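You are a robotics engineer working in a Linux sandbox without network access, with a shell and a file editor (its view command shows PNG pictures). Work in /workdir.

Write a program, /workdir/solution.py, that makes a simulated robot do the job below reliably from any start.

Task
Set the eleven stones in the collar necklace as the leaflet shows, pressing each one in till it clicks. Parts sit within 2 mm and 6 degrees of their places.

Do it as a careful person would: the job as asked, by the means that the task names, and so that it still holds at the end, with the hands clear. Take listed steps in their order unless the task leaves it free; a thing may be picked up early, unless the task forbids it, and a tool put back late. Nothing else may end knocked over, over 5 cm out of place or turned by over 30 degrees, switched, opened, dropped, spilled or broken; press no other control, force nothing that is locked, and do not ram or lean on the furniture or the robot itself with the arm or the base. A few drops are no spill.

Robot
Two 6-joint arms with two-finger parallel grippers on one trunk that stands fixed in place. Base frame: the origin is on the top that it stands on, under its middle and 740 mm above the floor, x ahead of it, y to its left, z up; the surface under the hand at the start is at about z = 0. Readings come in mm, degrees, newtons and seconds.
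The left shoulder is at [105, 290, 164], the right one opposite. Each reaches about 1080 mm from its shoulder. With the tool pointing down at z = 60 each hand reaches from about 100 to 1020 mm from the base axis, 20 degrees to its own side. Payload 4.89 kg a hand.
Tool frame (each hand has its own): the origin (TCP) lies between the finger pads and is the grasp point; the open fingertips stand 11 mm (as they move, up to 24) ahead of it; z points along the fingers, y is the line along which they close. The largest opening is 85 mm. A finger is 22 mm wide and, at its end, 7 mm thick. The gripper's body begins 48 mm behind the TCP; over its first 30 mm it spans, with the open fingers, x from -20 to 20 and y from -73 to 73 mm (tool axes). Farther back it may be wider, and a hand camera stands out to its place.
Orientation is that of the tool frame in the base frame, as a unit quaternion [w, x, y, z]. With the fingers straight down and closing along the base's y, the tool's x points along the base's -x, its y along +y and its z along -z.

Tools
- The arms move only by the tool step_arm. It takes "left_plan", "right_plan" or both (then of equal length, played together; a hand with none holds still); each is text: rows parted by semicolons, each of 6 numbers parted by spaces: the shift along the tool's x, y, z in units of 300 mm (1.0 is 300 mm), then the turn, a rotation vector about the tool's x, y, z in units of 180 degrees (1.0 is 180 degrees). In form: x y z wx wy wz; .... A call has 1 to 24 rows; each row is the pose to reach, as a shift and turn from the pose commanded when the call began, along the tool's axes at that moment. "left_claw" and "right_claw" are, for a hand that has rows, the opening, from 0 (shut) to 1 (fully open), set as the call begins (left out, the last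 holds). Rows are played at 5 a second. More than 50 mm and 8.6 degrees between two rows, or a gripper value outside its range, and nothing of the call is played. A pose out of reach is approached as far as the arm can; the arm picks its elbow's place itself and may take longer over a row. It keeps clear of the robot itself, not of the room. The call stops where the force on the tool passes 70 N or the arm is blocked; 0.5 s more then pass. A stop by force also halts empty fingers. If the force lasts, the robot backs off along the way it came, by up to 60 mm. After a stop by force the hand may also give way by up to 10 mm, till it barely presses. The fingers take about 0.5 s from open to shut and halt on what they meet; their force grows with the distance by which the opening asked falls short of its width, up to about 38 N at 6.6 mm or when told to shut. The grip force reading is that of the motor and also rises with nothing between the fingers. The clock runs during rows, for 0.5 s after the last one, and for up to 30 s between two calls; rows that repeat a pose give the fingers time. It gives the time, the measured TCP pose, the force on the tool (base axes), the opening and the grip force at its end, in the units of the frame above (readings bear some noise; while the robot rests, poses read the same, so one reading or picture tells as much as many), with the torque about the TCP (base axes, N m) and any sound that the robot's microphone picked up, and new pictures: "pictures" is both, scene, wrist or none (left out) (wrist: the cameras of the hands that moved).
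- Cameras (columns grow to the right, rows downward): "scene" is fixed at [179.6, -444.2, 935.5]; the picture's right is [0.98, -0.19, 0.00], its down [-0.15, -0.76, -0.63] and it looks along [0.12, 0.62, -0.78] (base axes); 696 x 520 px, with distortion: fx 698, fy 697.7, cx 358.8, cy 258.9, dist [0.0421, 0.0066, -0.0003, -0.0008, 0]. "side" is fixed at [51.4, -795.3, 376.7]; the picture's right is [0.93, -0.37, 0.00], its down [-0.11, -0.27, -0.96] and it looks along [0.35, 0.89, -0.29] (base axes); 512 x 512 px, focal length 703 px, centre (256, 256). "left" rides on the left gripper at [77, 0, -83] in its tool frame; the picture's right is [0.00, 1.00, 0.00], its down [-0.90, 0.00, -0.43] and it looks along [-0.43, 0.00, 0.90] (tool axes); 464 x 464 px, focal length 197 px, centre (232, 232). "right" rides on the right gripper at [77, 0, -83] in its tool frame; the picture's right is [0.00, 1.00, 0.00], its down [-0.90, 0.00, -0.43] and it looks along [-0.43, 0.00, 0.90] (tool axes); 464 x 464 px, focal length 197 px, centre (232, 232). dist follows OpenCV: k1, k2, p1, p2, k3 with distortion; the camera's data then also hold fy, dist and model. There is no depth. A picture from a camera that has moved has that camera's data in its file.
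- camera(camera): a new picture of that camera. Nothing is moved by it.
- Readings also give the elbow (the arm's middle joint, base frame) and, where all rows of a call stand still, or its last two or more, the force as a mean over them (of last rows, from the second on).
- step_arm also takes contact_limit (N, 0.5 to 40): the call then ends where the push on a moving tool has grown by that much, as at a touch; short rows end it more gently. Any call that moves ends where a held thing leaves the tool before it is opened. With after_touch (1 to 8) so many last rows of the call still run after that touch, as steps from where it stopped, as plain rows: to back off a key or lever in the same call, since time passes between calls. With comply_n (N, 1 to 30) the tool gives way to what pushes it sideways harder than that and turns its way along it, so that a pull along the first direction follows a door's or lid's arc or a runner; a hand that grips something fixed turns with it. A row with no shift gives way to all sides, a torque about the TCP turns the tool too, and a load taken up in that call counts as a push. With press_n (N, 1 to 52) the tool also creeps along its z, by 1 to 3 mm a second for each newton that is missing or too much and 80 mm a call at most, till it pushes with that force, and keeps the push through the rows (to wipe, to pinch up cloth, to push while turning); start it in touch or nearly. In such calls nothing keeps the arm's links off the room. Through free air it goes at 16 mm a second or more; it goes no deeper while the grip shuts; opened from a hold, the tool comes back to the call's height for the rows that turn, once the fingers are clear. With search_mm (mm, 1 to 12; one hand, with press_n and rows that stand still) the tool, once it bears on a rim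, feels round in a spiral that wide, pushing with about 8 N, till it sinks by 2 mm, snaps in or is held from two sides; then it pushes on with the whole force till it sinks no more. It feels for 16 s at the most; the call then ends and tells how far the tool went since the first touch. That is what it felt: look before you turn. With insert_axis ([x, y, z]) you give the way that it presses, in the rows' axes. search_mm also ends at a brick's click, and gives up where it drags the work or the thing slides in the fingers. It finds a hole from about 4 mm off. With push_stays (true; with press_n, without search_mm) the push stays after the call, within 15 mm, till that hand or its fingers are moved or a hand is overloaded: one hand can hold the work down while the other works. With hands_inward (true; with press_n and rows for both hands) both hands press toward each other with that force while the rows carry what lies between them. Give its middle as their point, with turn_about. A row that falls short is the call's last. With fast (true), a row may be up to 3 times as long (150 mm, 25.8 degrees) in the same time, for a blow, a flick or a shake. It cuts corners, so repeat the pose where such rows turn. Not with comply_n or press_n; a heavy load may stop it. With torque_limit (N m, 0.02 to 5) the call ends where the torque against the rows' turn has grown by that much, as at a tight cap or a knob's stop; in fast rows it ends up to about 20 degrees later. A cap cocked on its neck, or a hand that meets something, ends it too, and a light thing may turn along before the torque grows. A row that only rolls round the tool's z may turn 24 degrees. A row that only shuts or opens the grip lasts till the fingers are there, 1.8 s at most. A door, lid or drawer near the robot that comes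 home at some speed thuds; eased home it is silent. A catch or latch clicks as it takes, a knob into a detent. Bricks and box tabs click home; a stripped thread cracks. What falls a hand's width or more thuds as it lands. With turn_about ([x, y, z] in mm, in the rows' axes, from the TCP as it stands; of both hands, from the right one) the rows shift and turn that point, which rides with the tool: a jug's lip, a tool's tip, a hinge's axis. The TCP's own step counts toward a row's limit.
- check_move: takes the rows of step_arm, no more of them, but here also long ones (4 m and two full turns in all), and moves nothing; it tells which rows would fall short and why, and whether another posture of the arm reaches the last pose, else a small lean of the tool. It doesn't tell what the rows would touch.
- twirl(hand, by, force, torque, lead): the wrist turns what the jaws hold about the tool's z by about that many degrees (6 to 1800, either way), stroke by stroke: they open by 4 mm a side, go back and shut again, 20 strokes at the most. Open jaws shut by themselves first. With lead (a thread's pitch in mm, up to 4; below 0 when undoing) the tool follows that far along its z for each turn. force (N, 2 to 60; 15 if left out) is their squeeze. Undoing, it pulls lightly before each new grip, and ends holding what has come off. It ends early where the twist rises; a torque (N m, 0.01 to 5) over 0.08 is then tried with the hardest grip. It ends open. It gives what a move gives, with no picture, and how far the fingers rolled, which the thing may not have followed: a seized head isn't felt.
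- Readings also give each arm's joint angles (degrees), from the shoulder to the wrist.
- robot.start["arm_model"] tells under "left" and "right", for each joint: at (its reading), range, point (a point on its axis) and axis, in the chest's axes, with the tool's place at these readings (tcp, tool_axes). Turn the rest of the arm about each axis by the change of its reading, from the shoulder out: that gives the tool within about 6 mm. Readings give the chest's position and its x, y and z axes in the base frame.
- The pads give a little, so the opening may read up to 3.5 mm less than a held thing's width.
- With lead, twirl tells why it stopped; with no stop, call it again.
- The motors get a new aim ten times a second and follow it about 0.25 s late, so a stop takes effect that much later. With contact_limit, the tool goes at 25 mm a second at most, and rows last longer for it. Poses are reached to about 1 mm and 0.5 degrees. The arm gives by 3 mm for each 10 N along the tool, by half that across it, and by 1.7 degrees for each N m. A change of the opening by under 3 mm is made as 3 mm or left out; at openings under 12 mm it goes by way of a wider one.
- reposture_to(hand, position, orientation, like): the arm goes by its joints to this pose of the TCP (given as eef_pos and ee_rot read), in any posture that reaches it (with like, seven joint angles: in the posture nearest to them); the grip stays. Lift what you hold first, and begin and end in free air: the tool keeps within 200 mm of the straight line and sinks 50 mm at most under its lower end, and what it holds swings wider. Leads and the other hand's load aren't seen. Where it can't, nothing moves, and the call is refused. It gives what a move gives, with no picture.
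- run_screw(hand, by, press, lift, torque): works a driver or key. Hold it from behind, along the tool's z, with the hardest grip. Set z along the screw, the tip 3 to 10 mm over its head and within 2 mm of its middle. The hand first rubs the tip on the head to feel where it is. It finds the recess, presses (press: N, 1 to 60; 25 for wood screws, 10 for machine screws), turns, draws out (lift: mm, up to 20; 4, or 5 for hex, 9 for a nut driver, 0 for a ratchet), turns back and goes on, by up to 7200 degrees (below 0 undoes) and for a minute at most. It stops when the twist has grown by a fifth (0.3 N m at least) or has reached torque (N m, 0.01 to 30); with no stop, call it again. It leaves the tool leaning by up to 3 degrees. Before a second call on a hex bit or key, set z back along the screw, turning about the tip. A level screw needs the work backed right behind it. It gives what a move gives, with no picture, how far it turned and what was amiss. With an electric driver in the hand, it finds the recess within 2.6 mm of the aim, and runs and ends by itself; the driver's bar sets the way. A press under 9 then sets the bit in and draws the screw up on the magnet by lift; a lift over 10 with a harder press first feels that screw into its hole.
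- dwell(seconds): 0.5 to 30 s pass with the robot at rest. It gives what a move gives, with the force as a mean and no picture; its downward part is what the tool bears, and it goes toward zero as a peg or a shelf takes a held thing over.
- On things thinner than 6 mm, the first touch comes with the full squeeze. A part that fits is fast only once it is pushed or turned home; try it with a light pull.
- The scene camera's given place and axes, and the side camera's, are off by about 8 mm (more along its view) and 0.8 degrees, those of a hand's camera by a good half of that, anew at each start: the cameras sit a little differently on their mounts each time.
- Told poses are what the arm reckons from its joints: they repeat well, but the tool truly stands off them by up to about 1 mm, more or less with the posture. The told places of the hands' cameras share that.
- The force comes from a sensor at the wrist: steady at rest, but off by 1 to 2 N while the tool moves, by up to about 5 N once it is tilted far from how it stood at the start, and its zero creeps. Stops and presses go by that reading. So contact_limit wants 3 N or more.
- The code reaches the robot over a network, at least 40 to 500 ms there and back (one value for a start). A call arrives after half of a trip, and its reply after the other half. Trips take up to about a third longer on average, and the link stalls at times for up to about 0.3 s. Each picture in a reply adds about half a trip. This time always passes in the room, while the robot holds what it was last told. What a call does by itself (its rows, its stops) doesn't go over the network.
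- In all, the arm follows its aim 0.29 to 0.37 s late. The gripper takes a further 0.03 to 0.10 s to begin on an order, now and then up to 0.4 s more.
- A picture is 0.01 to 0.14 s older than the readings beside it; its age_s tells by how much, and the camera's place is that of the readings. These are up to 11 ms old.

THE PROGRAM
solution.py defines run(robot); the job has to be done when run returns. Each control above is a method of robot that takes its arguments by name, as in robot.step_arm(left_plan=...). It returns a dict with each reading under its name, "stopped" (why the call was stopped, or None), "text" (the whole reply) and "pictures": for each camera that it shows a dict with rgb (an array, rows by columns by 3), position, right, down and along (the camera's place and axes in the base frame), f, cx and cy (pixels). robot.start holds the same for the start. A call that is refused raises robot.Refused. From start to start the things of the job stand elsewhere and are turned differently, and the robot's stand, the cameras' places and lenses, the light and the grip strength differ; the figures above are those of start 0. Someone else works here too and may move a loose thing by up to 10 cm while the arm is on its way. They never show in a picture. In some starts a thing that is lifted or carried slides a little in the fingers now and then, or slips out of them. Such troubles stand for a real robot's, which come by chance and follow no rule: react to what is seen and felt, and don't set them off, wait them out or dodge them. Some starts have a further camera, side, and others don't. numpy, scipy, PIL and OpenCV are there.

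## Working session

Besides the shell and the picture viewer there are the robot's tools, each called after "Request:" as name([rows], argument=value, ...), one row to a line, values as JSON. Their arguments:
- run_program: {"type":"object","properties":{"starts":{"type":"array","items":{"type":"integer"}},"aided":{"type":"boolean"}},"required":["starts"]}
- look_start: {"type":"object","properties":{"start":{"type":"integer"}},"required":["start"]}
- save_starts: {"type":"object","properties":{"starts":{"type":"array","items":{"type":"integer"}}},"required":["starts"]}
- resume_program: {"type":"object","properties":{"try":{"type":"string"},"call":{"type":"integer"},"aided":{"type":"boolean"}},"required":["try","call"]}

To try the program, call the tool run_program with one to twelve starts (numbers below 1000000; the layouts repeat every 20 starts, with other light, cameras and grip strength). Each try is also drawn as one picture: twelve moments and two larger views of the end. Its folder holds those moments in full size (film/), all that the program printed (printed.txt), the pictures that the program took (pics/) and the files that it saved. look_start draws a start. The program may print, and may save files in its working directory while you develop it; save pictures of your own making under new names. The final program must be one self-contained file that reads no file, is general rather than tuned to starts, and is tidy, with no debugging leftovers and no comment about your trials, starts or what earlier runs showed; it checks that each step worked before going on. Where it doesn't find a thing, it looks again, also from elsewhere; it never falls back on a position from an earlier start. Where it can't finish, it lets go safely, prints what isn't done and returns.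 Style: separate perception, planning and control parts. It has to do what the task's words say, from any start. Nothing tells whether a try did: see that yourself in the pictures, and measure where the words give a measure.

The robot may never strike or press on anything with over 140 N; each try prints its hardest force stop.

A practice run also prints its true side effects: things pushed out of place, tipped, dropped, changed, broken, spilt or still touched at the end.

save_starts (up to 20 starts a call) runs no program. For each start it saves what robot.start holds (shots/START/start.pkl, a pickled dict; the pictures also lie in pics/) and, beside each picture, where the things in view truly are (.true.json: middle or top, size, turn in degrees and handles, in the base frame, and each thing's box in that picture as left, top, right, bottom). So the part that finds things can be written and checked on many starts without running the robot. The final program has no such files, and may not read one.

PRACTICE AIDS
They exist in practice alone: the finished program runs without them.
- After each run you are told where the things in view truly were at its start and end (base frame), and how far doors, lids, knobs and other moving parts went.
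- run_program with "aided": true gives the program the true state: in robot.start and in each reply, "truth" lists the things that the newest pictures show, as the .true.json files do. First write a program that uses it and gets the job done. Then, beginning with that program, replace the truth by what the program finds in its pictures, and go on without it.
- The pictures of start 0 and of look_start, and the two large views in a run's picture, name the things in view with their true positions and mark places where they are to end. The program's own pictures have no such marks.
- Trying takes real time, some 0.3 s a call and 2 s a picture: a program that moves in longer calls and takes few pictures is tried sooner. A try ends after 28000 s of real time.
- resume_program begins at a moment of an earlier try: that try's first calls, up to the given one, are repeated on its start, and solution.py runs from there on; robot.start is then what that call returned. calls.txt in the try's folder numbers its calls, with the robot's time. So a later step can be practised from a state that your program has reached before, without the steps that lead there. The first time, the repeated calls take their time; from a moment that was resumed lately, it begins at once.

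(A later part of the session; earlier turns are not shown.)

```bash
cd /workdir && cat src/14_collar.py src/20_planning.py
```

```text
# ======================================================================================
# Perception: the collar
# ======================================================================================


def collar_edges():
    """Points on the edges of the seats, their holes and the plate, with their directions, in the collar's frame."""
    points, directions = [], []
    for kind, bearing in SEATS:
        for radius, count in ((kind.radius + SEAT_BRIM, 28), (HOLE_RADIUS, 14)):
            angles = np.arange(count) * 360 / count
            points.append(on_collar(bearing, SEAT_TOP) + radius * heading(angles))
            directions.append(heading(angles + 90))
    bearings = np.arange(-150, 151, 5.0)
    for side in (-1, 1):
        rim, ahead = (on_collar(b, PLATE_TOP, COLLAR_RADIUS + side * np.interp(np.abs(b), *PLATE_HALF_WIDTHS))
                      for b in (bearings, bearings + 1))
        points.append(rim)
        directions.append(unit(ahead - rim))
    return np.concatenate(points), np.concatenate(directions)


def find_collar(views, scene):
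    """The collar's pose near where it last was, with its height halfway to what these views reckon; or None."""
    points, directions = collar_edges()
    last, looks = scene.collar, []
    for view in views:
        seen = view.seen.copy()
        for stone in scene.stones:
            view.paint(seen, stone_hull(stone), 0, 3)
        places = last.to_base(points)
        pixels = view.project(places)
        shown = sample(cv2.erode(seen, np.ones((7, 7))), pixels) > 0.99
        if shown.sum() > 40:
            along = unit(view.project(last.to_base(points + 0.1 * directions)) - pixels)[shown]
            weight = np.linalg.norm(places[shown] - view.camera.p, axis=1) ** -2.0
            looks.append((view, edge_tensor(view.rgb), points[shown], along, weight))
    if not looks:
        return None

    def score(rows):
        R, total = turn(UP, last.yaw + rows[:, 3]), 0.0
        for view, tensor, local, along, weight in looks:
            places = at_height(last.p, 0.0) + rows[:, None, :3] + local @ transposed(R)
            total += sharpness(tensor, view.project(places), along) @ weight
        return total / sum(look[-1].sum() for look in looks)

    spread = np.array([1.2, 1.2, 0.5, 1.2])
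    guesses = np.vstack([np.zeros(4), spread * np.random.default_rng(0).standard_normal((600, 4))])
    row, value = anneal(score, guesses, spread / 2, 10)
    if value < np.median(score(guesses)) + 0.06 or abs(row[2]) > 2.0:
        return None
    return Pose.flat(*(last.p[:2] + row[:2]), last.yaw + row[3], row[2] / 2)


# ======================================================================================
# Planning: room to move
# ======================================================================================

WORK_AREA_HALF, WORK_AREA_BACK = 470.0, 345.0  # from the board's middle; beyond may stand anything
ROW_SHIFT, ROW_TURN = 46.0, 8.2


def box_distance(points, low, high):
    q = np.maximum(np.asarray(low) - points, points - np.asarray(high))
    return np.linalg.norm(np.maximum(q, 0), axis=-1) + np.minimum(q.max(axis=-1), 0)


def edge_distance(sideways, lengthways):
    """The distance from a solid, given how far a point is outside two of its bounds."""
    outside = np.hypot(np.maximum(sideways, 0), np.maximum(lengthways, 0))
    return outside + np.minimum(np.maximum(sideways, lengthways), 0)


def stone_distance(points, stone):
    offset = points - stone.centre
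    along = offset @ stone.axis
    across = np.sqrt(np.maximum(dot(offset, offset) - along ** 2, 0))
    body = edge_distance(across - stone.kind.radius,
                         np.maximum(along - CUP_HALF - stone.kind.gem_height, -CUP_HALF - along))
    stud = edge_distance(across - STUD_RADIUS, np.abs(along) - CUP_HALF - STUD_LENGTH)
    return np.minimum(body, stud)


def segment_distance(points, a, b):
    share = np.clip(dot(points - a, b - a) / dot(b - a, b - a), 0, 1)
    return np.linalg.norm(points - a - share[..., None] * (b - a), axis=-1)


def leaflet_distance(scene, points):
    return box_distance(scene.leaflet.to_local(points), (-4, -LEAFLET_HALF - 5, -50),
                        (200, LEAFLET_HALF + 5, LEAFLET_LENGTH + 5))


def board_distance(scene, points):
    """The distance of points from the table and from the board with its rests, pins and collar."""
    local, z = scene.board.to_local(points), points[..., 2]
    sizes = [z, box_distance(local, (-BOARD_HALF[0], -BOARD_HALF[1], -50), (*BOARD_HALF, BOARD_TOP))]
    for middle in REST_MIDDLES:
        sizes.append(box_distance(local, (*np.subtract(middle, REST_HALF), 0), (*np.add(middle, REST_HALF), REST_TOP)))
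    distance = np.minimum.reduce(sizes)

    near = (z < 45) & (np.hypot(local[..., 0] - COLLAR_MIDDLE[0], local[..., 1]) < 125)
    local, z, ring = local[near], z[near], scene.collar.to_local(points[near])
    bearing = np.degrees(np.arctan2(np.abs(ring[:, 1]), -ring[:, 0]))
    off_plate = np.abs(np.hypot(ring[:, 0], ring[:, 1]) - COLLAR_RADIUS) - np.interp(bearing, *PLATE_HALF_WIDTHS)
    sizes = [distance[near], edge_distance(off_plate, z - PLATE_TOP)]
    posts = [(local, pin, PIN_RADIUS, PIN_TOP) for pin in PINS]
    posts += [(ring, on_collar(b, 0), kind.radius + SEAT_BRIM, SEAT_TOP) for kind, b in SEATS]
    posts += [(ring, on_collar(b, 0), 4.0, 20.0) for b in (COLLAR_END, -COLLAR_END)]
    for frame, place, radius, top in posts:
        sizes.append(edge_distance(np.hypot(frame[:, 0] - place[0], frame[:, 1] - place[1]) - radius, z - top))
    distance[near] = np.minimum.reduce(sizes)
    return distance


def scene_distance(scene, points, without=None):
    """The distance of points from all that is known, and from the bounds of the work area."""
    distance = np.minimum(board_distance(scene, points), leaflet_distance(scene, points))
    local = scene.board.to_local(points)
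    aside = np.abs(local[..., 1]) - WORK_AREA_HALF
    distance = np.minimum.reduce([distance, edge_distance(-aside, local[..., 2] - 190), 145 - aside,
                                  WORK_AREA_BACK - local[..., 0]])
    low = points[..., 2] < 110
    if low.any():
        nearby = points[low]
        sizes = [stone_distance(nearby, stone) - (0.0 if stone.is_set else 0.7)
                 for stone in scene.stones if stone is not without
                 and box_distance(stone.centre, nearby.min(axis=0), nearby.max(axis=0)) < 70]
        distance[low] = np.minimum.reduce([distance[low]] + sizes)
    return distance


def hand_spheres(opening):
    """Rows of x, y, z and radius that cover the hand, in the tool's frame."""
    tip, inner = fingertip(opening), opening / 2
    finger = [(x, inner + y, tip - z, 0) for x in np.linspace(-PAD_HALF, PAD_HALF, 7)
              for y in (0, PAD_THICKNESS) for z in (0, 5, 11)]
    finger += [(x, inner + 13, tip - z, 0) for x in (-8, 0, 8) for z in (6.5, 14)]
    finger += [(x, inner + 8, tip - 26, 9) for x in (-5, 5)]
    finger += [(x, inner + y, tip - 50, 15) for x in (-7, 7) for y in (0, 18)]
    finger += [(0, 52, -65, 25), (0, 20, -70, 28)]
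    finger = np.array(finger, float)
    body = [(0, 0, z, 46) for z in (-110, -145, -180)] + [(86, 0, -99, 27), (58, 0, -112, 24)]
    body += [(-42, y, z, 20) for y in (-12, 12) for z in (-92, -112)]
    return np.vstack([finger, finger * (1, -1, 1, 1), body])


@dataclass
class Posture:
    """Where an arm's joints lie, for a tool pose or a batch of them."""
    bend: np.ndarray
    roll: np.ndarray
    base: np.ndarray
    shoulder: np.ndarray
    elbow: np.ndarray
    forearm_start: np.ndarray
    forearm_end: np.ndarray
    wrist_bend: np.ndarray
    wrist: np.ndarray


def posture(hand, pose):
    """Inverse kinematics of the arm with its elbow up."""
    mirror = np.array([1.0, -SIDE[hand], 1.0])
    axes = mirror[:, None] * pose.R * mirror
    base = np.array([60.0, -420.0, 164.0])
    wrist = pose.p * mirror - 242.0 * axes[..., 2] - base
    radial = np.sqrt(np.maximum(wrist[..., 0] ** 2 + wrist[..., 1] ** 2 - 133.0 ** 2, 1.0))
    swivel = np.degrees(np.arctan2(wrist[..., 1], wrist[..., 0]) - np.arctan2(133.0, radial))
    out, across = heading(swivel), heading(swivel + 90)
    link = unit(np.cross(axes[..., 2], across))
    wrist_bend = wrist - 100.0 * link
    r, h = dot(wrist_bend, out), wrist_bend[..., 2]
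    bend = np.arccos(np.clip((r * r + h * h - 425.0 ** 2 - 392.0 ** 2) / (2 * 425.0 * 392.0), -1, 1))
    lean = np.arctan2(r, h) - np.arctan2(392.0 * np.sin(bend), 425.0 + 392.0 * np.cos(bend))
    elbow = 425.0 * (np.sin(lean)[..., None] * out + np.cos(lean)[..., None] * UP)
    roll = np.degrees(np.arctan2(dot(link, axes[..., 1]), -dot(link, axes[..., 0])))
    joints = (0 * out, 138.0 * across, elbow + 70.0 * across, elbow + 7.0 * across,
              wrist_bend - 126.0 * across, wrist_bend, wrist)
    return Posture(np.degrees(bend), roll, *((joint + base) * mirror for joint in joints))


class Space:
    """Tells which poses one arm can take, with the other arm standing as it does."""

    def __init__(self, scene, hand, other_pose):
        self.scene, self.hand = scene, hand
        other = posture("left" if hand == "right" else "right", other_pose)
        self.other_links = ((other.base, other.shoulder), (other.shoulder, other.elbow),
                            (other.forearm_start, other.forearm_end), (other.wrist_bend, other.wrist),
                            (other.wrist, other_pose.p))

    def reach(self, poses):
        """The arm's margin to its joints' limits, to the robot itself and to the room; below 0 is out."""
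        arm = posture(self.hand, poses)
        shaft = np.stack([poses.to_base((0, 0, z)) for z in (-60, -150, -242)])
        camera = poses.to_base((86, 0, -99))
        joints = np.stack([arm.wrist, arm.wrist_bend, arm.forearm_end, arm.forearm_start,
                           (arm.forearm_end + arm.forearm_start) / 2])
        margins = [4 * (156 - arm.bend), 4 * (arm.bend - 20), 4 * (168 - np.abs(arm.roll)),
                   segment_distance(arm.wrist_bend, arm.base, arm.shoulder) - 160,
                   segment_distance(shaft, arm.base, arm.shoulder).min(axis=0) - 168,
                   segment_distance(shaft, arm.shoulder, arm.elbow).min(axis=0) - 168,
                   segment_distance(camera, arm.base, arm.shoulder) - 115,
                   np.hypot(shaft[..., 0], shaft[..., 1]).min(axis=0) - 115,
                   np.hypot(joints[..., 0], joints[..., 1]).min(axis=0) - 110,
                   np.hypot(camera[..., 0], camera[..., 1]) - 100,
                   scene_distance(self.scene, joints).min(axis=0) - 75]
        for a, b in self.other_links:
            margins.append(segment_distance(np.concatenate([shaft, joints]), a, b).min(axis=0) - 165)
            margins.append(segment_distance(camera, a, b) - 120)
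        return np.minimum.reduce(margins)

    def clearance(self, poses, opening, without=None):
        """The hand's least distance from the scene, for a batch of poses."""
        spheres = hand_spheres(opening)
        points = poses.p[:, None] + spheres[:, :3] @ transposed(poses.R)
        return (scene_distance(self.scene, points, without) - spheres[:, 3]).min(axis=1)

    def travel_time(self, start, goals):
        roll = np.abs(posture(self.hand, goals).roll - posture(self.hand, start).roll)
        turning = np.hypot(roll, angle_between(goals.R[..., 2], start.R[..., 2]))
        return np.maximum(np.linalg.norm(goals.p - start.p, axis=-1) / ROW_SHIFT, turning / ROW_TURN) / 5

    def glide(self, start, goal):
        """Rows along a straight line, rolling the way that the last joint's range allows."""
        share = np.linspace(0, 1, 121)
        axis = unit(start.R[:, 2] + share[:, None] * (goal.R[:, 2] - start.R[:, 2]))
        path = Pose(start.p + share[:, None] * (goal.p - start.p), swing(start.R[:, 2], axis) @ start.R)
        roll = np.unwrap(posture(self.hand, path).roll, period=360)
        missing = SIDE[self.hand] * (roll[-1] - posture(self.hand, goal).roll)
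        path.R = path.R @ turn(UP, missing * share)
        steps = np.maximum(np.linalg.norm(np.diff(path.p, axis=0), axis=1) / ROW_SHIFT,
                           rotation_size(transposed(path.R[:-1]) @ path.R[1:]) / ROW_TURN)
        count = int(np.ceil(120 / max(np.floor(1 / max(steps.max(), 1 / 120)), 1)))
        return [path[int(round(120 * i / count))] for i in range(1, count)] + [goal]

    def route(self, start, goal, opening, without=None, margin=14.0):
        """Rows from one free pose to another, or None."""
        ends = Pose.batch([start, goal])
        margin = min(margin, self.clearance(ends, opening, without).min() - 1.0)
        least_reach = min(0.0, self.reach(ends).min()) - 2.0
        middle = self.scene.board.to_base((0, 0, 0))
        ways = [[]]
        for height, pull in product((110, 160, 230), (0.0, 0.35, 0.7)):
            over = [at_height(q.p + pull * (middle - q.p), max(q.p[2], height)) for q in (start, goal)]
            ways.append([Pose(over[0], start.R), Pose(over[1], goal.R)])
            ways.append([Pose(p, swing(q.R[:, 2], -UP) @ q.R) for p, q in zip(over, (start, goal))])
        for way in ways:
            stops = [start] + way + [goal]
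            rows = [row for a, b in zip(stops, stops[1:]) if b is goal or not np.allclose((a.p, *a.R), (b.p, *b.R))
                    for row in self.glide(a, b)]
            path = Pose.batch([start] + rows)
            between = [Pose(path.p[:-1] + s * np.diff(path.p, axis=0), path.R[1:]) for s in (0.33, 0.67, 1.0)]
            if self.reach(path).min() >= least_reach and all(
                    self.clearance(poses, opening, without).min() >= margin for poses in between):
                return rows
        return None


# ======================================================================================
# Planning: where to look from
# ======================================================================================


def view_poses(target, yaws, pitches, distances, spots):
    """Tool poses that show the target at given spots of the picture, with their distances."""
    table = np.array([(*rest, *spot) for *rest, spot in product(yaws, pitches, distances, spots)], float)
    R = tool_turned(table[:, 0], table[:, 1])
    sight = unit(np.column_stack([table[:, 3:], np.ones(len(table))])) @ CAMERA_AXES.T
    return Pose(target - apply(R, CAMERA_PLACE + table[:, 2:3] * sight), R), table[:, 2]


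def best_view(space, start, poses, cost, target):
    """The rows to the cheapest of these poses that is free and has the target in sight, or None."""
    cameras = poses.to_base(CAMERA_PLACE)
    sight = cameras + np.linspace(0, 0.9, 8)[:, None, None] * (target - cameras)
    usable = (space.reach(poses) > 0) & (leaflet_distance(space.scene, sight).min(axis=0) > 2)
    order = [i for i in np.argsort(cost) if usable[i]]
    for first in range(0, len(order), 40):
        some = np.array(order[first:first + 40])
        for i in some[space.clearance(poses[some], FULL_OPENING) > 16][:4]:
            rows = space.route(start, poses[i], FULL_OPENING)
            if rows:
                return rows
    return None


def plan_survey_view(space, start, target, yaw, pitch, distance):
    """Rows to a view as near as may be to the one asked for."""
    poses, distances = view_poses(target, yaw + np.arange(-60, 61, 20), pitch + np.arange(-20, 31, 10),
                                  distance + np.array([0, 35, 70]), [(0, -0.2)])
    cost = rotation_size(transposed(tool_turned(yaw, pitch)) @ poses.R) / 20 + distances / 40
    return best_view(space, start, poses, cost, target)


def plan_close_view(space, start, target, earlier):
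    """Rows to a close view of a stone, from another side than the earlier camera places."""
    poses, distances = view_poses(target, np.arange(-180, 180, 20), (-25, -12, 0, 15, 30), (105, 125, 150, 190),
                                  [(-0.6, -0.3), (0.6, -0.3), (0, -0.1), (0, -0.6)])
    sides = poses.to_base(CAMERA_PLACE) - target
    cost = distances / 25 + space.travel_time(start, poses) + np.abs(angle_between(sides, UP) - 42) / 15
    for place in earlier:
        cost += np.maximum(60 - angle_between(sides, place - target), 0) / 8
    return best_view(space, start, poses, cost, target)
```

```bash
cd /workdir && cat src/22_grasps.py src/30_arm.py
```

```text
# ======================================================================================
# Planning: taking a stone and putting it somewhere
# ======================================================================================

BACK_OFF = 32.0
CARRY_HEIGHT = 55.0  # of a carried stone's middle
RELEASE_GAP = 6.0
MOST_TOOL_TILT = 56.0
# Tilts at which a stone may be let go, with the cost of the work that is left after that.
RELEASES = ((0, 0.0), (12, 0.6), (24, 0.8), (36, 1.6), (90, 8.0), (82, 8.5), (98, 9.0), (180, 20.0), (160, 20.0))
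# Places on the felt and the table, from the board's middle, where a stone may wait.
WAITING_PLACES = [(x, y) for x, ys in ((14, (0,)), (-88, (-100, 100)), (-165, np.arange(-150, 151, 50)),
                                       (-12, (-187, 187)), (-100, (-300, 300)), (0, (-300, 300))) for y in ys]


@dataclass
class Transfer:
    """One pick and place; the stone goes into a seat if it names one."""
    hold: Hold
    opening: float
    pick: Pose
    place: Pose = None
    seat: float = None
    cost: float = 0.0


def backed_off(poses, distance=BACK_OFF):
    return poses.shifted(-distance * poses.R[..., 2])


def lifted(poses, hold):
    """The poses raised straight up till the held stone is at carrying height."""
    return poses.shifted(np.maximum(CARRY_HEIGHT - poses.to_base(hold.centre)[..., 2:], 0.0) * UP)


def tool_tilt(poses):
    return angle_between(poses.R[..., 2], -UP)


def stop_cost(space, poses, hold, opening, stone):
    """The cost of going to each pose, closing or opening there and leaving again; infinite where that can't be."""
    cost = np.full(len(poses.p), np.inf)
    tests = ((lambda q: MOST_TOOL_TILT - tool_tilt(q), 0.0, 0.0),
             (lambda q: space.clearance(q, hold.width, stone), 0.9, 2.0),
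             (lambda q: space.clearance(q, opening, stone), 0.9, 2.0),
             (lambda q: space.clearance(backed_off(q, 10), opening, stone), 0.9, 0.0),
             (lambda q: space.clearance(q.shifted(10 * UP), hold.width, stone), 0.9, 0.0),
             (lambda q: np.minimum.reduce([space.reach(r) for r in (q, backed_off(q), lifted(q, hold))]), 0.0, 0.0))
    left, tight = np.arange(len(cost)), np.zeros(len(cost))
    for test, least, ample in tests:
        margin = test(poses[left])
        tight[left] = np.maximum(tight[left], ample - margin)
        left = left[margin > least]
        if not len(left):
            return cost
    cost[left] = 1.5 * tight[left] + (tool_tilt(poses[left]) / 35) ** 2
    return cost


def best_pick(space, start, stone, hold):
    """The cheapest way to take the stone in this hold, or None."""
    level = unit(np.cross(UP, stone.axis)) if stone.tilt > 0.5 else np.array([0.0, 1.0, 0.0])
    poses = hold.tool_poses(stone.centre, stone.axis, apply(turn(stone.axis, np.arange(0.0, 360, 10)), level))
    for gap, penalty in ((10.0, 0.0), (5.0, 1.0)):
        cost = stop_cost(space, poses, hold, hold.width + gap, stone) + penalty
        if np.isfinite(cost).any():
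            cost += space.travel_time(start, poses) / 6 + np.abs(poses.R[:, 2, 1]) * 2
            return Transfer(hold, hold.width + gap, poses[np.argmin(cost)], cost=cost.min())
    return None


def has_room(scene, stone, centre, gap):
    """Whether the stone could come down on a place without touching another."""
    disc = np.concatenate([centre + radius * ROUND for radius in np.linspace(0, stone.kind.radius + gap, 5)])
    points = np.concatenate([disc + z * UP for z in (-4, 0, 4, 10)])
    return all(stone_distance(points, other).min() > 0 for other in scene.others(stone))


def best_seat(space, start, stone, hold):
    """The cheapest way to bring a held stone into a free seat of its kind: cost, pose and seat; or None."""
    options = []
    for bearing in space.scene.free_seats(stone.kind):
        centre = space.scene.seated(bearing)
        if has_room(space.scene, stone, centre, 2.5):
            poses = hold.tool_poses(centre, UP, heading(np.arange(0.0, 360, 10)))
            cost = stop_cost(space, poses, hold, hold.width + RELEASE_GAP, stone) + space.travel_time(start, poses) / 6
            radial = unit(at_height(centre - space.scene.collar.p, 0.0))
            cost += 2 * (1 - np.abs(poses.R[..., 1] @ radial))
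            options.append((cost.min(), poses[np.argmin(cost)], bearing))
    best = min(options, key=lambda option: option[0], default=None)
    return best if best and np.isfinite(best[0]) else None


def plan_setting(space, start, stone):
    """The cheapest transfer of a stone straight into its seat, or None."""
    def awkwardness(hold):
        return abs(hold.angle) / 6 + abs(hold.aside) / 3 + abs(hold.depth - 1.6) * 1.5

    holds = [Hold(stone.kind, *row) for row in product((0, 5, -5, 10, -10, 15, -15), (0, 2.5, -2.5), (1.6, 1.0))]
    best = None
    for hold in sorted(holds, key=awkwardness):
        if best and best.cost < awkwardness(hold) + 1.0:
            break
        pick = best_pick(space, start, stone, hold)
        seat = pick and best_seat(space, pick.pick, stone, hold)
        if seat and (not best or pick.cost + seat[0] + awkwardness(hold) < best.cost):
            best = replace(pick, place=seat[1], seat=seat[2], cost=pick.cost + seat[0] + awkwardness(hold))
    return best


def release_options(hold):
    """Ways to let go of a held stone on level ground, cheapest first: cost, signed tilt and height of its middle."""
    spheres, options = hand_spheres(hold.width), []
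    for (tilt, work_left), sign in product(RELEASES, (1, -1)):
        pose = hold.tool_poses(np.zeros(3), turn([0, 1, 0], sign * tilt)[:, 2], np.array([0.0, 1.0, 0.0]))
        hand_below = -(pose.to_base(spheres[:, :3])[:, 2] - spheres[:, 3]).min()
        fall = max(hand_below + 1.1 - hold.kind.height(tilt), 0.0)
        if tool_tilt(pose) < MOST_TOOL_TILT and fall < 3.0 and (tilt % 180 or sign > 0):
            options.append((work_left + fall + (tool_tilt(pose) / 35) ** 2, sign * tilt, hold.kind.height(tilt) + fall))
    return sorted(options)


def best_waiting_place(space, start, stone, hold, tilt, height):
    """The cheapest pose in which to let go of a held stone on a free place, or None."""
    scene, options = space.scene, []
    closings = heading(np.arange(0.0, 360, 20))
    axes = apply(turn(closings, np.full(len(closings), float(tilt))), UP)
    for place in WAITING_PLACES:
        centre = scene.board.to_base((*place, 0))
        centre = at_height(centre, ground_height(scene, centre) + height)
        if has_room(scene, stone, centre, 26):
            poses = hold.tool_poses(centre, axes, closings)
            cost = stop_cost(space, poses, hold, hold.width + RELEASE_GAP, stone) + space.travel_time(start, poses) / 6
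            cost += np.hypot(centre[0] - 350, centre[1]) / 100 + (centre[2] - height > BOARD_TOP + 1)
            options.append((cost.min(), poses[np.argmin(cost)]))
    best = min(options, key=lambda option: option[0], default=None)
    return best[1] if best and np.isfinite(best[0]) else None


def plan_turning(space, start, stone):
    """The cheapest transfer of a stone to a waiting place, as much nearer upright as one grasp allows; or None."""
    options = []
    for row in product(np.arange(-180, 180, 6.0), (0, 2.5, -2.5, 4.5, -4.5, 6, -6), (1.2, 2.0, 3.0, 4.5)):
        hold = Hold(stone.kind, *row)
        if abs(abs(hold.angle) - stone.tilt) < MOST_TOOL_TILT and hold.purchase >= 4.6:
            shaky = max(7 - hold.purchase, 0) / 2 + abs(hold.aside) / 8 + max(2.5 - hold.depth, 0) / 2
            options += [(cost + shaky, hold, tilt, height) for cost, tilt, height in release_options(hold)[:2]]
    best, picks = None, {}
    for cost, hold, tilt, height in sorted(options, key=lambda option: option[0]):
        if best and best.cost < cost + (max(abs(stone.tilt - abs(hold.angle)), 0) / 35) ** 2:
            continue
        if hold not in picks:
            picks[hold] = best_pick(space, start, stone, hold)
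        pick = picks[hold]
        if pick and (not best or cost + pick.cost < best.cost):
            place = best_waiting_place(space, pick.pick, stone, hold, tilt, height)
            best = replace(pick, place=place, cost=cost + pick.cost) if place else best
    return best


def plan_putting_down(space, start, stone, hold):
    """The best pose in which to let go of a stone that is already in the hand, or None."""
    places = (best_waiting_place(space, start, stone, hold, tilt, height) for _, tilt, height in release_options(hold))
    return next(filter(None, places), None)


# ======================================================================================
# Planning: what to move next
# ======================================================================================


def due_kind(scene):
    """The kind of the leaflet's first step that isn't done, or None."""
    return next((kind for kind in KINDS if scene.free_seats(kind)), None)


def seat_distance(scene, kind, stone):
    return min(np.linalg.norm(stone.centre - scene.seated(bearing)) for bearing in scene.free_seats(kind))


def next_stone(scene, kind):
    """The handiest stone of a kind; failing that, one whose gem is hidden and which may be of that kind; or None."""
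    fitting = [stone for stone in scene.loose if stone.kind is kind]
    doubtful = [stone for stone in scene.loose if stone.tilt > 60 and not stone.gauged]
    return min(fitting or doubtful, key=lambda stone: stone.tilt + seat_distance(scene, kind, stone) / 10, default=None)


def stones_to_move(space, start, stone, kind):
    """The stones worth moving to get this one set, in the order in which to try them."""
    scene = space.scene
    others = [other for other in scene.loose if other is not stone]
    at_seats = [other for other in others if seat_distance(scene, kind, other) < 50]
    if at_seats and stone.kind is kind and not best_seat(space, start, stone, Hold(kind, 0.0, 0.0, 1.6)):
        return sorted(at_seats, key=lambda other: seat_distance(scene, kind, other))
    near = [other for other in others if np.linalg.norm(other.centre - stone.centre) < 60]
    return [stone] + sorted(near, key=lambda other: np.linalg.norm(other.centre - stone.centre))


# ======================================================================================
# Control: one arm
# ======================================================================================

TOUCH = 4.0  # the push at which a careful move stops
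MOST_CONTACT_LIMIT = 40.0


class Setback(Exception):
    """A step didn't work out; the job goes on from a fresh look."""


class Arm:
    """Moves one arm, always reckoning from the pose that it last read."""

    def __init__(self, robot, hand):
        self.robot, self.hand, self.reply = robot, hand, robot.start
        self.mount, self.gains = Pose(CAMERA_PLACE, CAMERA_AXES), None
        self.clicks = 0

    @property
    def pose(self):
        w, x, y, z = self.reply[f"{self.hand}_ee_rot"]
        return Pose(np.array(self.reply[f"{self.hand}_eef_pos"], float), Rotation.from_quat([x, y, z, w]).as_matrix())

    @property
    def width(self):
        return self.reply[f"{self.hand}_gripper_width"]

    def play(self, rows, opening=None, **options):
        """One call of step_arm; tells why it was stopped, if it was."""
        start, rows = self.pose, Pose.batch(rows)
        turns = Rotation.from_matrix(start.R.T @ rows.R).as_rotvec() / np.pi
        table = np.hstack([start.to_local(rows.p) / 300, turns])
        options[f"{self.hand}_plan"] = ";".join(" ".join(f"{v:.6f}" for v in row) for row in table)
        if opening is not None:
            options[f"{self.hand}_claw"] = opening / FULL_OPENING
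        try:
            self.reply = self.robot.step_arm(**options)
        except self.robot.Refused as refusal:
            raise Setback(f"a move was refused: {refusal}")
        self.clicks += any(sound in str(self.reply.get("heard")) for sound in ("snap", "click"))
        return self.reply["stopped"]

    def line(self, goal, step=40.0):
        """Rows straight to a pose."""
        start = self.pose
        vector = Rotation.from_matrix(start.R.T @ goal.R).as_rotvec()
        count = int(np.ceil(max(np.linalg.norm(goal.p - start.p) / step, np.degrees(np.linalg.norm(vector)) / 7.5, 1)))
        return [Pose(start.p + share * (goal.p - start.p), start.R @ Rotation.from_rotvec(share * vector).as_matrix())
                for share in np.arange(1, count + 1) / count]

    def follow(self, rows, opening=None, picture=False):
        """Goes along rows through free air."""
        rows = rows + rows[-1:] * (2 if picture else 1)
        for first in range(0, len(rows), 22):
            wanted = "wrist" if picture and first + 22 >= len(rows) else "none"
            if self.play(rows[first:first + 22], None if first else opening, pictures=wanted):
                raise Setback(f"the {self.hand} arm was stopped: {self.reply['stopped']}")
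        if np.linalg.norm(self.pose.p - rows[-1].p) > 6 or rotation_size(self.pose.R.T @ rows[-1].R) > 3:
            raise Setback(f"the {self.hand} arm fell short")

    def look(self, rows, opening=None):
        """Goes along rows, and returns the view from their end."""
        self.follow(rows, opening, picture=True)
        return View(self.reply["pictures"][self.hand], self.pose.p, self.width, self.mount)

    def creep(self, goal, step, force=TOUCH):
        """Goes straight toward a pose till it is there or pushes with the force; tells whether it was stopped."""
        step = max(step, np.linalg.norm(goal.p - self.pose.p) / 23)
        return bool(self.play(self.line(goal, step) + [goal], contact_limit=force))

    def grip(self, opening):
        self.play([self.pose] * 2, opening)

    def press(self, force):
        """Pushes straight down up to a force, and eases off again."""
        goal = self.pose.shifted(-(force * ARM_GIVE + 5) * UP)
        if force > MOST_CONTACT_LIMIT:
            self.play([self.pose] * 10, press_n=force)
            self.play([self.pose.shifted(force * ARM_GIVE * UP)] * 2)
        elif not self.creep(goal, 1.0, force):
            self.play([self.pose.shifted(self.pose.p - goal.p)] * 2)

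    def feel_for_hole(self, force):
        """Feels round for a hole under what it holds and presses it in; tells whether it found one."""
        down = [round(float(v), 4) for v in self.pose.R.T @ -UP]
        return bool(self.play([self.pose] * 3, press_n=force, search_mm=5, insert_axis=down))

    def withdraw(self, goal):
        """Leaves a place where it may still be pressing on something."""
        self.play(self.line(goal, 12.0) + [goal])
```

```bash
cd /workdir && cat src/32_job.py dbg.py
```

```text
# ======================================================================================
# Control: the job
# ======================================================================================

PARKING = np.array([420.0, 290.0, 400.0])  # of the left hand; the right one's is its mirror image
# The left hand's round of views: a target from the board's middle, the tool's yaw and pitch, and the distance.
ROUND_OF_VIEWS = (((-12, 187), 0, 0, 190), ((-130, 210), 0, 25, 230), ((-130, 30), 40, 15, 220),
                  ((0, 40), 90, 0, 200), ((60, 270), -60, -10, 200), ((70, 110), 0, -15, 190))
PRESSES = (17.0, 24.0, 31.0, 39.0)
IN_HOLE, ON_RIM = 3.5, 8.0  # a stone that first touches less far above its place than this is there
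MOST_STEPS, MOST_SETBACKS = 70, 16


class Job:
    def __init__(self, robot):
        self.scene = Scene()
        self.arms = [Arm(robot, hand) for hand in SIDE]
        self.random = np.random.default_rng(0)
        self.setbacks = 0
        self.lost_at = None  # where a stone was last seen before a setback

    # ---- getting about

    def other(self, arm):
        return self.arms[arm is self.arms[0]]

    def space(self, arm):
        return Space(self.scene, arm.hand, self.other(arm).pose)

    def route(self, arm, goal, opening, carried=None):
        rows = self.space(arm).route(arm.pose, goal, opening, carried)
        if rows is None:
            raise Setback(f"the {arm.hand} hand finds no free way")
        return rows

    def park(self, arm):
        goal = Pose(PARKING * (1, SIDE[arm.hand], 1), TOOL_DOWN)
        if np.linalg.norm(arm.pose.p - goal.p) > 10:
            arm.follow(self.route(arm, goal, FULL_OPENING), FULL_OPENING)

    def arms_for(self, stone):
        """Both arms, the one on the stone's side first."""
        return sorted(self.arms, key=lambda arm: -SIDE[arm.hand] * stone.centre[1])

    def scatter(self, spread):
        """A random offset that gives other views after a setback, and none before."""
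        return self.random.uniform(-1, 1, np.shape(spread)) * spread * (self.setbacks > 0)

    # ---- looking

    def look(self, arm, rows, opening=None):
        return prepared(arm.look(rows, opening), self.scene, arm.gains)

    def look_from_above(self):
        """Finds the board and the leaflet roughly, from high above the table."""
        views, offset = [], self.scatter((60, 0, 30))
        for arm in self.arms:
            arm.follow(arm.line(Pose(at_height(arm.pose.p, PARKING[2]), arm.pose.R)), FULL_OPENING)
        for arm in self.arms:
            views.append(arm.look(arm.line(Pose((PARKING + offset) * (1, SIDE[arm.hand], 1), TOOL_DOWN))))
        board = find_board(views)
        if board is None:
            raise Setback("the board isn't found")
        self.scene.board, self.scene.leaflet = board, find_leaflet(views, board)
        self.scene.collar = Pose(board.to_base(COLLAR_MIDDLE), board.R)

    def look_round(self, arm):
        """Views of the arm's side of the table, and of the place where a stone was lost if that is on this side."""
        side, views = SIDE[arm.hand], []
        wishes = [(self.scene.board.to_base((x, side * y, 15) + self.scatter((40, 40, 0))), side * yaw, pitch, distance)
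                  for (x, y), yaw, pitch, distance in ROUND_OF_VIEWS]
        if self.lost_at is not None and side * self.lost_at[1] > 0:
            wishes += [(at_height(self.lost_at, 15.0), yaw + self.scatter(30), 5, 230) for yaw in (-60, 60)]
        self.park(self.other(arm))
        for wish in wishes:
            rows = plan_survey_view(self.space(arm), arm.pose, *wish)
            if rows:
                views.append(arm.look(rows, FULL_OPENING))
        return views

    def calibrate_cameras(self, rounds):
        """Finds each camera's true mount and colours, and with them the board's exact place."""
        fits = [calibrate(views, self.scene.board) for views in rounds]
        if None in fits:
            raise Setback("too few of the rests' holes are seen")
        boards = [board for _, board in fits]
        board = Pose.flat(*np.mean([(*board.p[:2], board.yaw) for board in boards], axis=0))
        self.scene.board, self.scene.collar = board, Pose(board.to_base(COLLAR_MIDDLE), board.R)
        for arm, views, (mount, _) in zip(self.arms, rounds, fits):
            arm.mount, arm.gains = mount, white_balance(views, self.scene)

    def survey(self):
        """Finds everything afresh."""
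        scene, calibrated = self.scene, self.arms[0].gains is not None
        if not calibrated:
            self.look_from_above()
        rounds = [self.look_round(arm) for arm in self.arms]
        if not calibrated:
            self.calibrate_cameras(rounds)
        scene.leaflet = find_leaflet(sum(rounds, []), scene.board)
        views = [prepared(view, scene, arm.gains) for arm, views in zip(self.arms, rounds) for view in views]
        scene.stones = [stone for stone in scene.stones if stone.is_set]
        scene.stones += [settled(scene, stone) for stone in find_stones(views, scene, scene.stones)]
        scene.place_collar(find_collar(views, scene) or scene.collar)

    def refit(self, stone, views):
        """Brings what is known of a stone up to date; tells whether the views, and the last above all, show it."""
        others = self.scene.others(stone)
        found = fit_stone(views, stone.centre, [stone.kind] if stone.gauged else KINDS, others)
        if not found or found.score < 0.33 or confirmation(views[-1], found, others) < 0:
            return False
        found = settled(self.scene, found)
        stone.kind, stone.centre, stone.axis, stone.score = found.kind, found.centre, found.axis, found.score
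        return True

    def inspect(self, arm, stone):
        """Finds from close by what a stone is and just how it lies; returns the views, or None if there are too few."""
        self.lost_at = stone.centre
        for _ in range(3):
            views = []
            for _ in range(2 if stone.tilt < 15 else 3):
                rows = plan_close_view(self.space(arm), arm.pose, stone.centre, [view.camera.p for view in views])
                if rows is None:
                    return None
                views.append(self.look(arm, rows, FULL_OPENING))
            if self.refit(stone, views):
                return views
            strays = find_stones(views, self.scene, self.scene.others(stone))
            if not strays:
                break
            stone.centre, stone.axis = strays[0].centre, strays[0].axis
        raise Setback(f"a {stone.kind.name} isn't where it was")

    # ---- handling a stone

    def aim(self, arm, stone, kind, views):
        """Plans a stone's transfer and stands ready over it, having seen that it is still there; or None."""
        for _ in range(3):
            space, planned = self.space(arm), replace(stone)
            transfer = stone.kind is kind and plan_setting(space, arm.pose, stone) or plan_turning(space, arm.pose, stone)
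            if transfer is None:
                return None
            views.append(self.look(arm, self.route(arm, backed_off(transfer.pick), transfer.opening), transfer.opening))
            if not self.refit(stone, views):
                raise Setback(f"a {stone.kind.name} isn't where it was")
            moved = stone.centre - planned.centre
            if stone.kind is planned.kind and np.linalg.norm(moved) < 1.5 and angle_between(stone.axis, planned.axis) < 5:
                break
        return replace(transfer, pick=transfer.pick.shifted(moved))

    def take(self, arm, stone, transfer):
        """Grips and lifts a stone; tells whether it has, which it hasn't if the stone proves to be of another size."""
        if not arm.creep(transfer.pick.shifted(-2 * transfer.pick.R[:, 2]), 4.0):
            arm.creep(transfer.pick, 1.0)
        if np.linalg.norm(arm.pose.p - transfer.pick.p) > 1.8:
            raise Setback(f"the fingers met something on their way to a {stone.kind.name}")
        arm.grip(0.0)
        gauged = min(KINDS, key=lambda kind: abs(2 * kind.radius - 0.3 - arm.width))
        if abs(2 * gauged.radius - 0.3 - arm.width) > 1.1:
            raise Setback(f"the fingers missed a {stone.kind.name}")
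        stone.kind, stone.gauged = gauged, True
        if gauged is not transfer.hold.kind:
            self.let_go(arm)
            return False
        arm.withdraw(lifted(arm.pose, transfer.hold))
        self.check_grip(arm, stone, transfer.hold)
        return True

    def check_grip(self, arm, stone, hold):
        """Makes sure that the stone is still between the fingers, and notes where it is."""
        stone.centre, stone.axis = arm.pose.to_base(hold.centre), arm.pose.R @ hold.axis
        self.lost_at = stone.centre
        if arm.width < hold.width - 3:
            raise Setback(f"a {stone.kind.name} slipped out of the fingers")

    def carry(self, arm, stone, hold, place):
        """Brings a stone over a place; returns the view there, and the hold as that shows it."""
        view = self.look(arm, self.route(arm, lifted(place, hold), hold.width, stone))
        seen, score = fit_hold(view, hold, self.scene.others(stone))
        hold = seen if score > 2 else hold
        self.check_grip(arm, stone, hold)
        return view, hold

    def let_go(self, arm):
        arm.grip(arm.width + RELEASE_GAP + 0.3)
        arm.withdraw(backed_off(arm.pose))

    def put_down(self, arm, stone, hold, place):
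        """Sets a held stone down on a waiting place."""
        self.carry(arm, stone, hold, place)
        if not arm.creep(place.shifted(4 * UP), 4.0):
            arm.creep(place.shifted(-5 * UP), 0.7)
        self.check_grip(arm, stone, hold)
        if arm.pose.p[2] > place.p[2] + 7:
            arm.withdraw(lifted(arm.pose, hold))
            raise Setback("a waiting place isn't free")
        self.let_go(arm)

    def press_home(self, arm, place):
        """Lowers a held stone's stud into the seat and presses; tells whether the stud is in its hole."""
        clicks = arm.clicks
        if not arm.creep(place.shifted(7 * UP), 4.0):
            arm.follow([place.shifted(7 * UP)])
            arm.creep(place.shifted(-5 * UP), 1.0)
        short = arm.pose.p[2] - place.p[2]
        if short > ON_RIM or short > IN_HOLE and not arm.feel_for_hole(PRESSES[0]):
            return False
        for force in PRESSES:
            if arm.clicks == clicks and arm.pose.p[2] > place.p[2] - 1.5:
                arm.press(force)
        return arm.clicks > clicks or arm.pose.p[2] < place.p[2] + IN_HOLE

    def press_with_fingertips(self, arm, stone, seat):
        """Presses on the gem of a stone that stands in its seat but hasn't clicked."""
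        clicks, closing = arm.clicks, unit(at_height(arm.pose.R[:, 1], 0.0))
        gem = self.scene.seated(seat) + (CUP_HALF + stone.kind.gem_height) * UP
        touching = Pose(gem + fingertip(0.0) * UP, np.column_stack([np.cross(UP, closing), closing, -UP]))
        arm.follow(arm.line(touching.shifted(18 * UP)))
        arm.grip(0.0)
        arm.creep(touching.shifted(-3 * UP), 2.0)
        for force in PRESSES[1:] + (50.0,):
            if arm.clicks == clicks:
                arm.press(force)
        arm.withdraw(touching.shifted(BACK_OFF * UP))

    def insert(self, arm, stone, transfer):
        """Sets a held stone in a seat, or puts it down again for a better grasp."""
        scene, hold, place, clicks = self.scene, transfer.hold, transfer.place, arm.clicks
        for _ in range(4):
            view, hold = self.carry(arm, stone, hold, place)
            scene.place_collar(find_collar([view], scene) or scene.collar)
            best = best_seat(self.space(arm), arm.pose, stone, hold)
            if best is None:
                break
            _, place, seat = best
            if np.linalg.norm((place.p - arm.pose.p)[:2]) > 8 or rotation_size(arm.pose.R.T @ place.R) > 22:
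                continue
            arm.follow(arm.line(lifted(place, hold)))
            if self.press_home(arm, place):
                self.check_grip(arm, stone, hold)
                self.let_go(arm)
                if arm.clicks == clicks:
                    self.press_with_fingertips(arm, stone, seat)
                if arm.clicks > clicks:
                    stone.seat = seat
                    scene.place_collar(scene.collar)
                    print(f"set a {stone.kind.name}")
                    return
                raise Setback(f"a {stone.kind.name} didn't click")
            arm.withdraw(lifted(arm.pose, hold))
        place = plan_putting_down(self.space(arm), arm.pose, stone, hold)
        if place is None:
            raise Setback(f"there is no place for a {stone.kind.name}")
        self.put_down(arm, stone, hold, place)

    def advance(self, kind):
        """Makes one transfer that brings a stone of this kind nearer to its seat."""
        wanted = next_stone(self.scene, kind)
        if wanted is None:
            raise Setback(f"a {kind.name} is missing")
        first = self.arms_for(wanted)[0]
        self.park(self.other(first))
        for stone in stones_to_move(self.space(first), first.pose, wanted, kind):
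            for arm in self.arms_for(stone):
                self.park(self.other(arm))
                views = self.inspect(arm, stone)
                transfer = views and self.aim(arm, stone, kind, views)
                if not transfer:
                    continue
                if not self.take(arm, stone, transfer):
                    return
                if transfer.seat is None:
                    return self.put_down(arm, stone, transfer.hold, transfer.place)
                return self.insert(arm, stone, transfer)
        raise Setback(f"there is no way to take a {kind.name}")

    # ---- the whole job

    def free_hand(self, arm):
        """Lowers whatever the hand still holds till it touches, lets go and backs off."""
        if arm.pose.p[2] < 150:
            if arm.width < 30 and arm.reply[f"{arm.hand}_grasp_force"] > 10:
                if arm.width > 10:
                    arm.creep(Pose(at_height(arm.pose.p, 10.0), arm.pose.R), 3.0)
                self.let_go(arm)
            else:
                arm.withdraw(backed_off(arm.pose))

    def work(self):
        fresh = False
        for _ in range(MOST_STEPS):
            try:
                if not fresh:
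                    self.survey()
                    fresh = True
                kind = due_kind(self.scene)
                if kind is None:
                    return
                self.advance(kind)
            except Setback as setback:
                print(setback)
                self.setbacks, fresh = self.setbacks + 1, False
                for arm in self.arms:
                    self.free_hand(arm)
                if self.setbacks >= MOST_SETBACKS:
                    return

    def leave(self):
        for arm in self.arms:
            self.park(arm)


def run(robot):
    job = Job(robot)
    job.work()
    job.leave()
    left = [kind.name for kind in KINDS for _ in job.scene.free_seats(kind)]
    print("not set: " + ", ".join(left) if left else "all eleven stones are set")


# ---------------- development wrapper (not part of the final program)
import pickle as _pk, time as _tm, traceback as _tb
np.set_printoptions(precision=1, suppress=True, linewidth=200)
_LOG = open('log.txt', 'w'); _REC = []; _J = {}
def _now():
    return max(a.reply['t'] for a in _J['job'].arms)
def _log(*a):
    print('%6.1f' % _now(), *a, file=_LOG, flush=True)
_print = print
def print(*a, **k):
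    if 'file' in k: return _print(*a, **k)
    _log('##', *a)
    if not str(a[0]).startswith('set a'): _print('%.0f' % _now(), *[str(x)[:150] for x in a])
def _truth(p):
    a = max(_J['job'].arms, key=lambda a: a.reply['t'])
    T = [t for t in a.reply.get('truth') or [] if 'stone' in t['name']]
    if not T: return ''
    t = min(T, key=lambda t: np.linalg.norm(np.array(t['centre']) - p))
    return 'TRUE %s %s t%d' % (t['name'][:4], np.array(t['centre']) - p, t['tilt'])
def _st(s): return '%s %s t%.0f s%.2f' % (s.kind.name[:4], s.centre, s.tilt, s.score)
def _hs(h): return '(%.1f %.1f %.1f)' % (h.angle, h.aside, h.depth)
def _wrap(owner, name, after):
    f = owner[name] if isinstance(owner, dict) else getattr(owner, name)
    def g(*a, **k):
        t0 = _tm.process_time(); r = f(*a, **k); after(r, _tm.process_time() - t0, *a, **k); return r
    owner.__setitem__(name, g) if isinstance(owner, dict) else setattr(owner, name, g)
def _slim(v):
    return dict(rgb=v.rgb.astype(np.uint8), f=v.f, centre=v.centre, tool=(v.tool.p, v.tool.R), camera=(v.camera.p, v.camera.R), opening=v.opening, gains=v.gains, n=getattr(v, 'n', -1))
def _scene():
    s = _J['job'].scene
    return dict(board=(s.board.p, s.board.R), collar=(s.collar.p, s.collar.R), leaflet=(s.leaflet.p, s.leaflet.R), stones=[(t.kind.name, t.centre, t.axis, t.seat) for t in s.stones])
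_VIEWS = []
def _looked(v, dt, arm, *a, **k):
    v.n = len(_VIEWS); _VIEWS.append((v, arm.hand, arm.reply.get('truth')))
_wrap(Arm, 'look', _looked)
def _played(r, dt, arm, rows, opening=None, **k):
    _J['calls'] = _J.get('calls', 0) + 1
    if 'contact_limit' in k or 'press_n' in k or r or opening == 0 or arm.reply.get('heard'):
        _log('   #%d' % _J['calls'], arm.hand[0], 'lim', k.get('contact_limit'), k.get('press_n', ''), 'err', arm.pose.p - rows[-1].p, 'z %.1f' % arm.pose.p[2], 'F', arm.reply[arm.hand + '_ft_force'], 'w', arm.width, arm.reply.get('heard', ''), (r or '')[31:75], arm.reply.get('the %s tool went since the first touch' % arm.hand, ''))
_wrap(Arm, 'play', _played)
_G = globals()
def _refit(r, dt, job, stone, views):
    _log('refit', r, _st(stone), [v.n for v in views], _truth(stone.centre))
    _REC.append(('refit', r, [v.n for v in views], job.scene.stones.index(stone), _scene()))
_wrap(Job, 'refit', _refit)
_wrap(Job, 'survey', lambda r, dt, job: (_log('survey %.0fs' % dt, len(_VIEWS), job.scene.collar.p, *['\n          ' + _st(s) for s in job.scene.loose]), _REC.append(('survey', len(_VIEWS), _scene()))))
def _plan(tag):
    def f(p, dt, space, start, stone):
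        _log(tag, space.hand, '%.1fs' % dt, p and 'hold %s gap %.0f tilts %.0f %.0f end %.0f cost %.1f seat %s' % (_hs(p.hold), p.opening - p.hold.width, tool_tilt(p.pick), tool_tilt(p.place), angle_between(p.place.R @ p.hold.axis, UP), p.cost, p.seat))
        if tag == 'turn': _J['turns'] = _J.get('turns', 0) + 1
    return f
_wrap(_G, 'plan_setting', _plan('setting')); _wrap(_G, 'plan_turning', _plan('turn'))
def _hold(r, dt, view, hold, others):
    _log('hold', _hs(hold), '->', _hs(r[0]), '%.2f' % r[1], view.n, _truth(view.tool.to_base(hold.centre)))
    _REC.append(('hold', view.n, (hold.kind.name, hold.angle, hold.aside, hold.depth), (r[0].angle, r[0].aside, r[0].depth), _scene()))
_wrap(_G, 'fit_hold', _hold)
_wrap(_G, 'find_collar', lambda r, dt, views, scene: _log('collar', r and (r.p - at_height(scene.collar.p, 0.), round(r.yaw - scene.collar.yaw, 1))))
_wrap(Job, 'press_home', lambda r, dt, job, arm, place: (_log('home', r, arm.pose.p - place.p, 'tool axes', place.to_local(arm.pose.p)), _REC.append(('home', r, (arm.pose.p, arm.pose.R), (place.p, place.R)))))
_init = Job.__init__
def _newinit(self, robot): _init(self, robot); _J['job'] = self
Job.__init__ = _newinit
_run = run
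def run(robot):
    try: _run(robot)
    except Exception: _print(_tb.format_exc()[-900:])
    _print('t %.0f calls %d views %d turns %d cpu %.0f' % (_now(), _J['calls'], len(_VIEWS), _J.get('turns', 0), _tm.process_time()))
    _pk.dump(dict(rec=_REC, views=[(_slim(v), h, t) for v, h, t in _VIEWS]), open('data.pkl', 'wb'))
```

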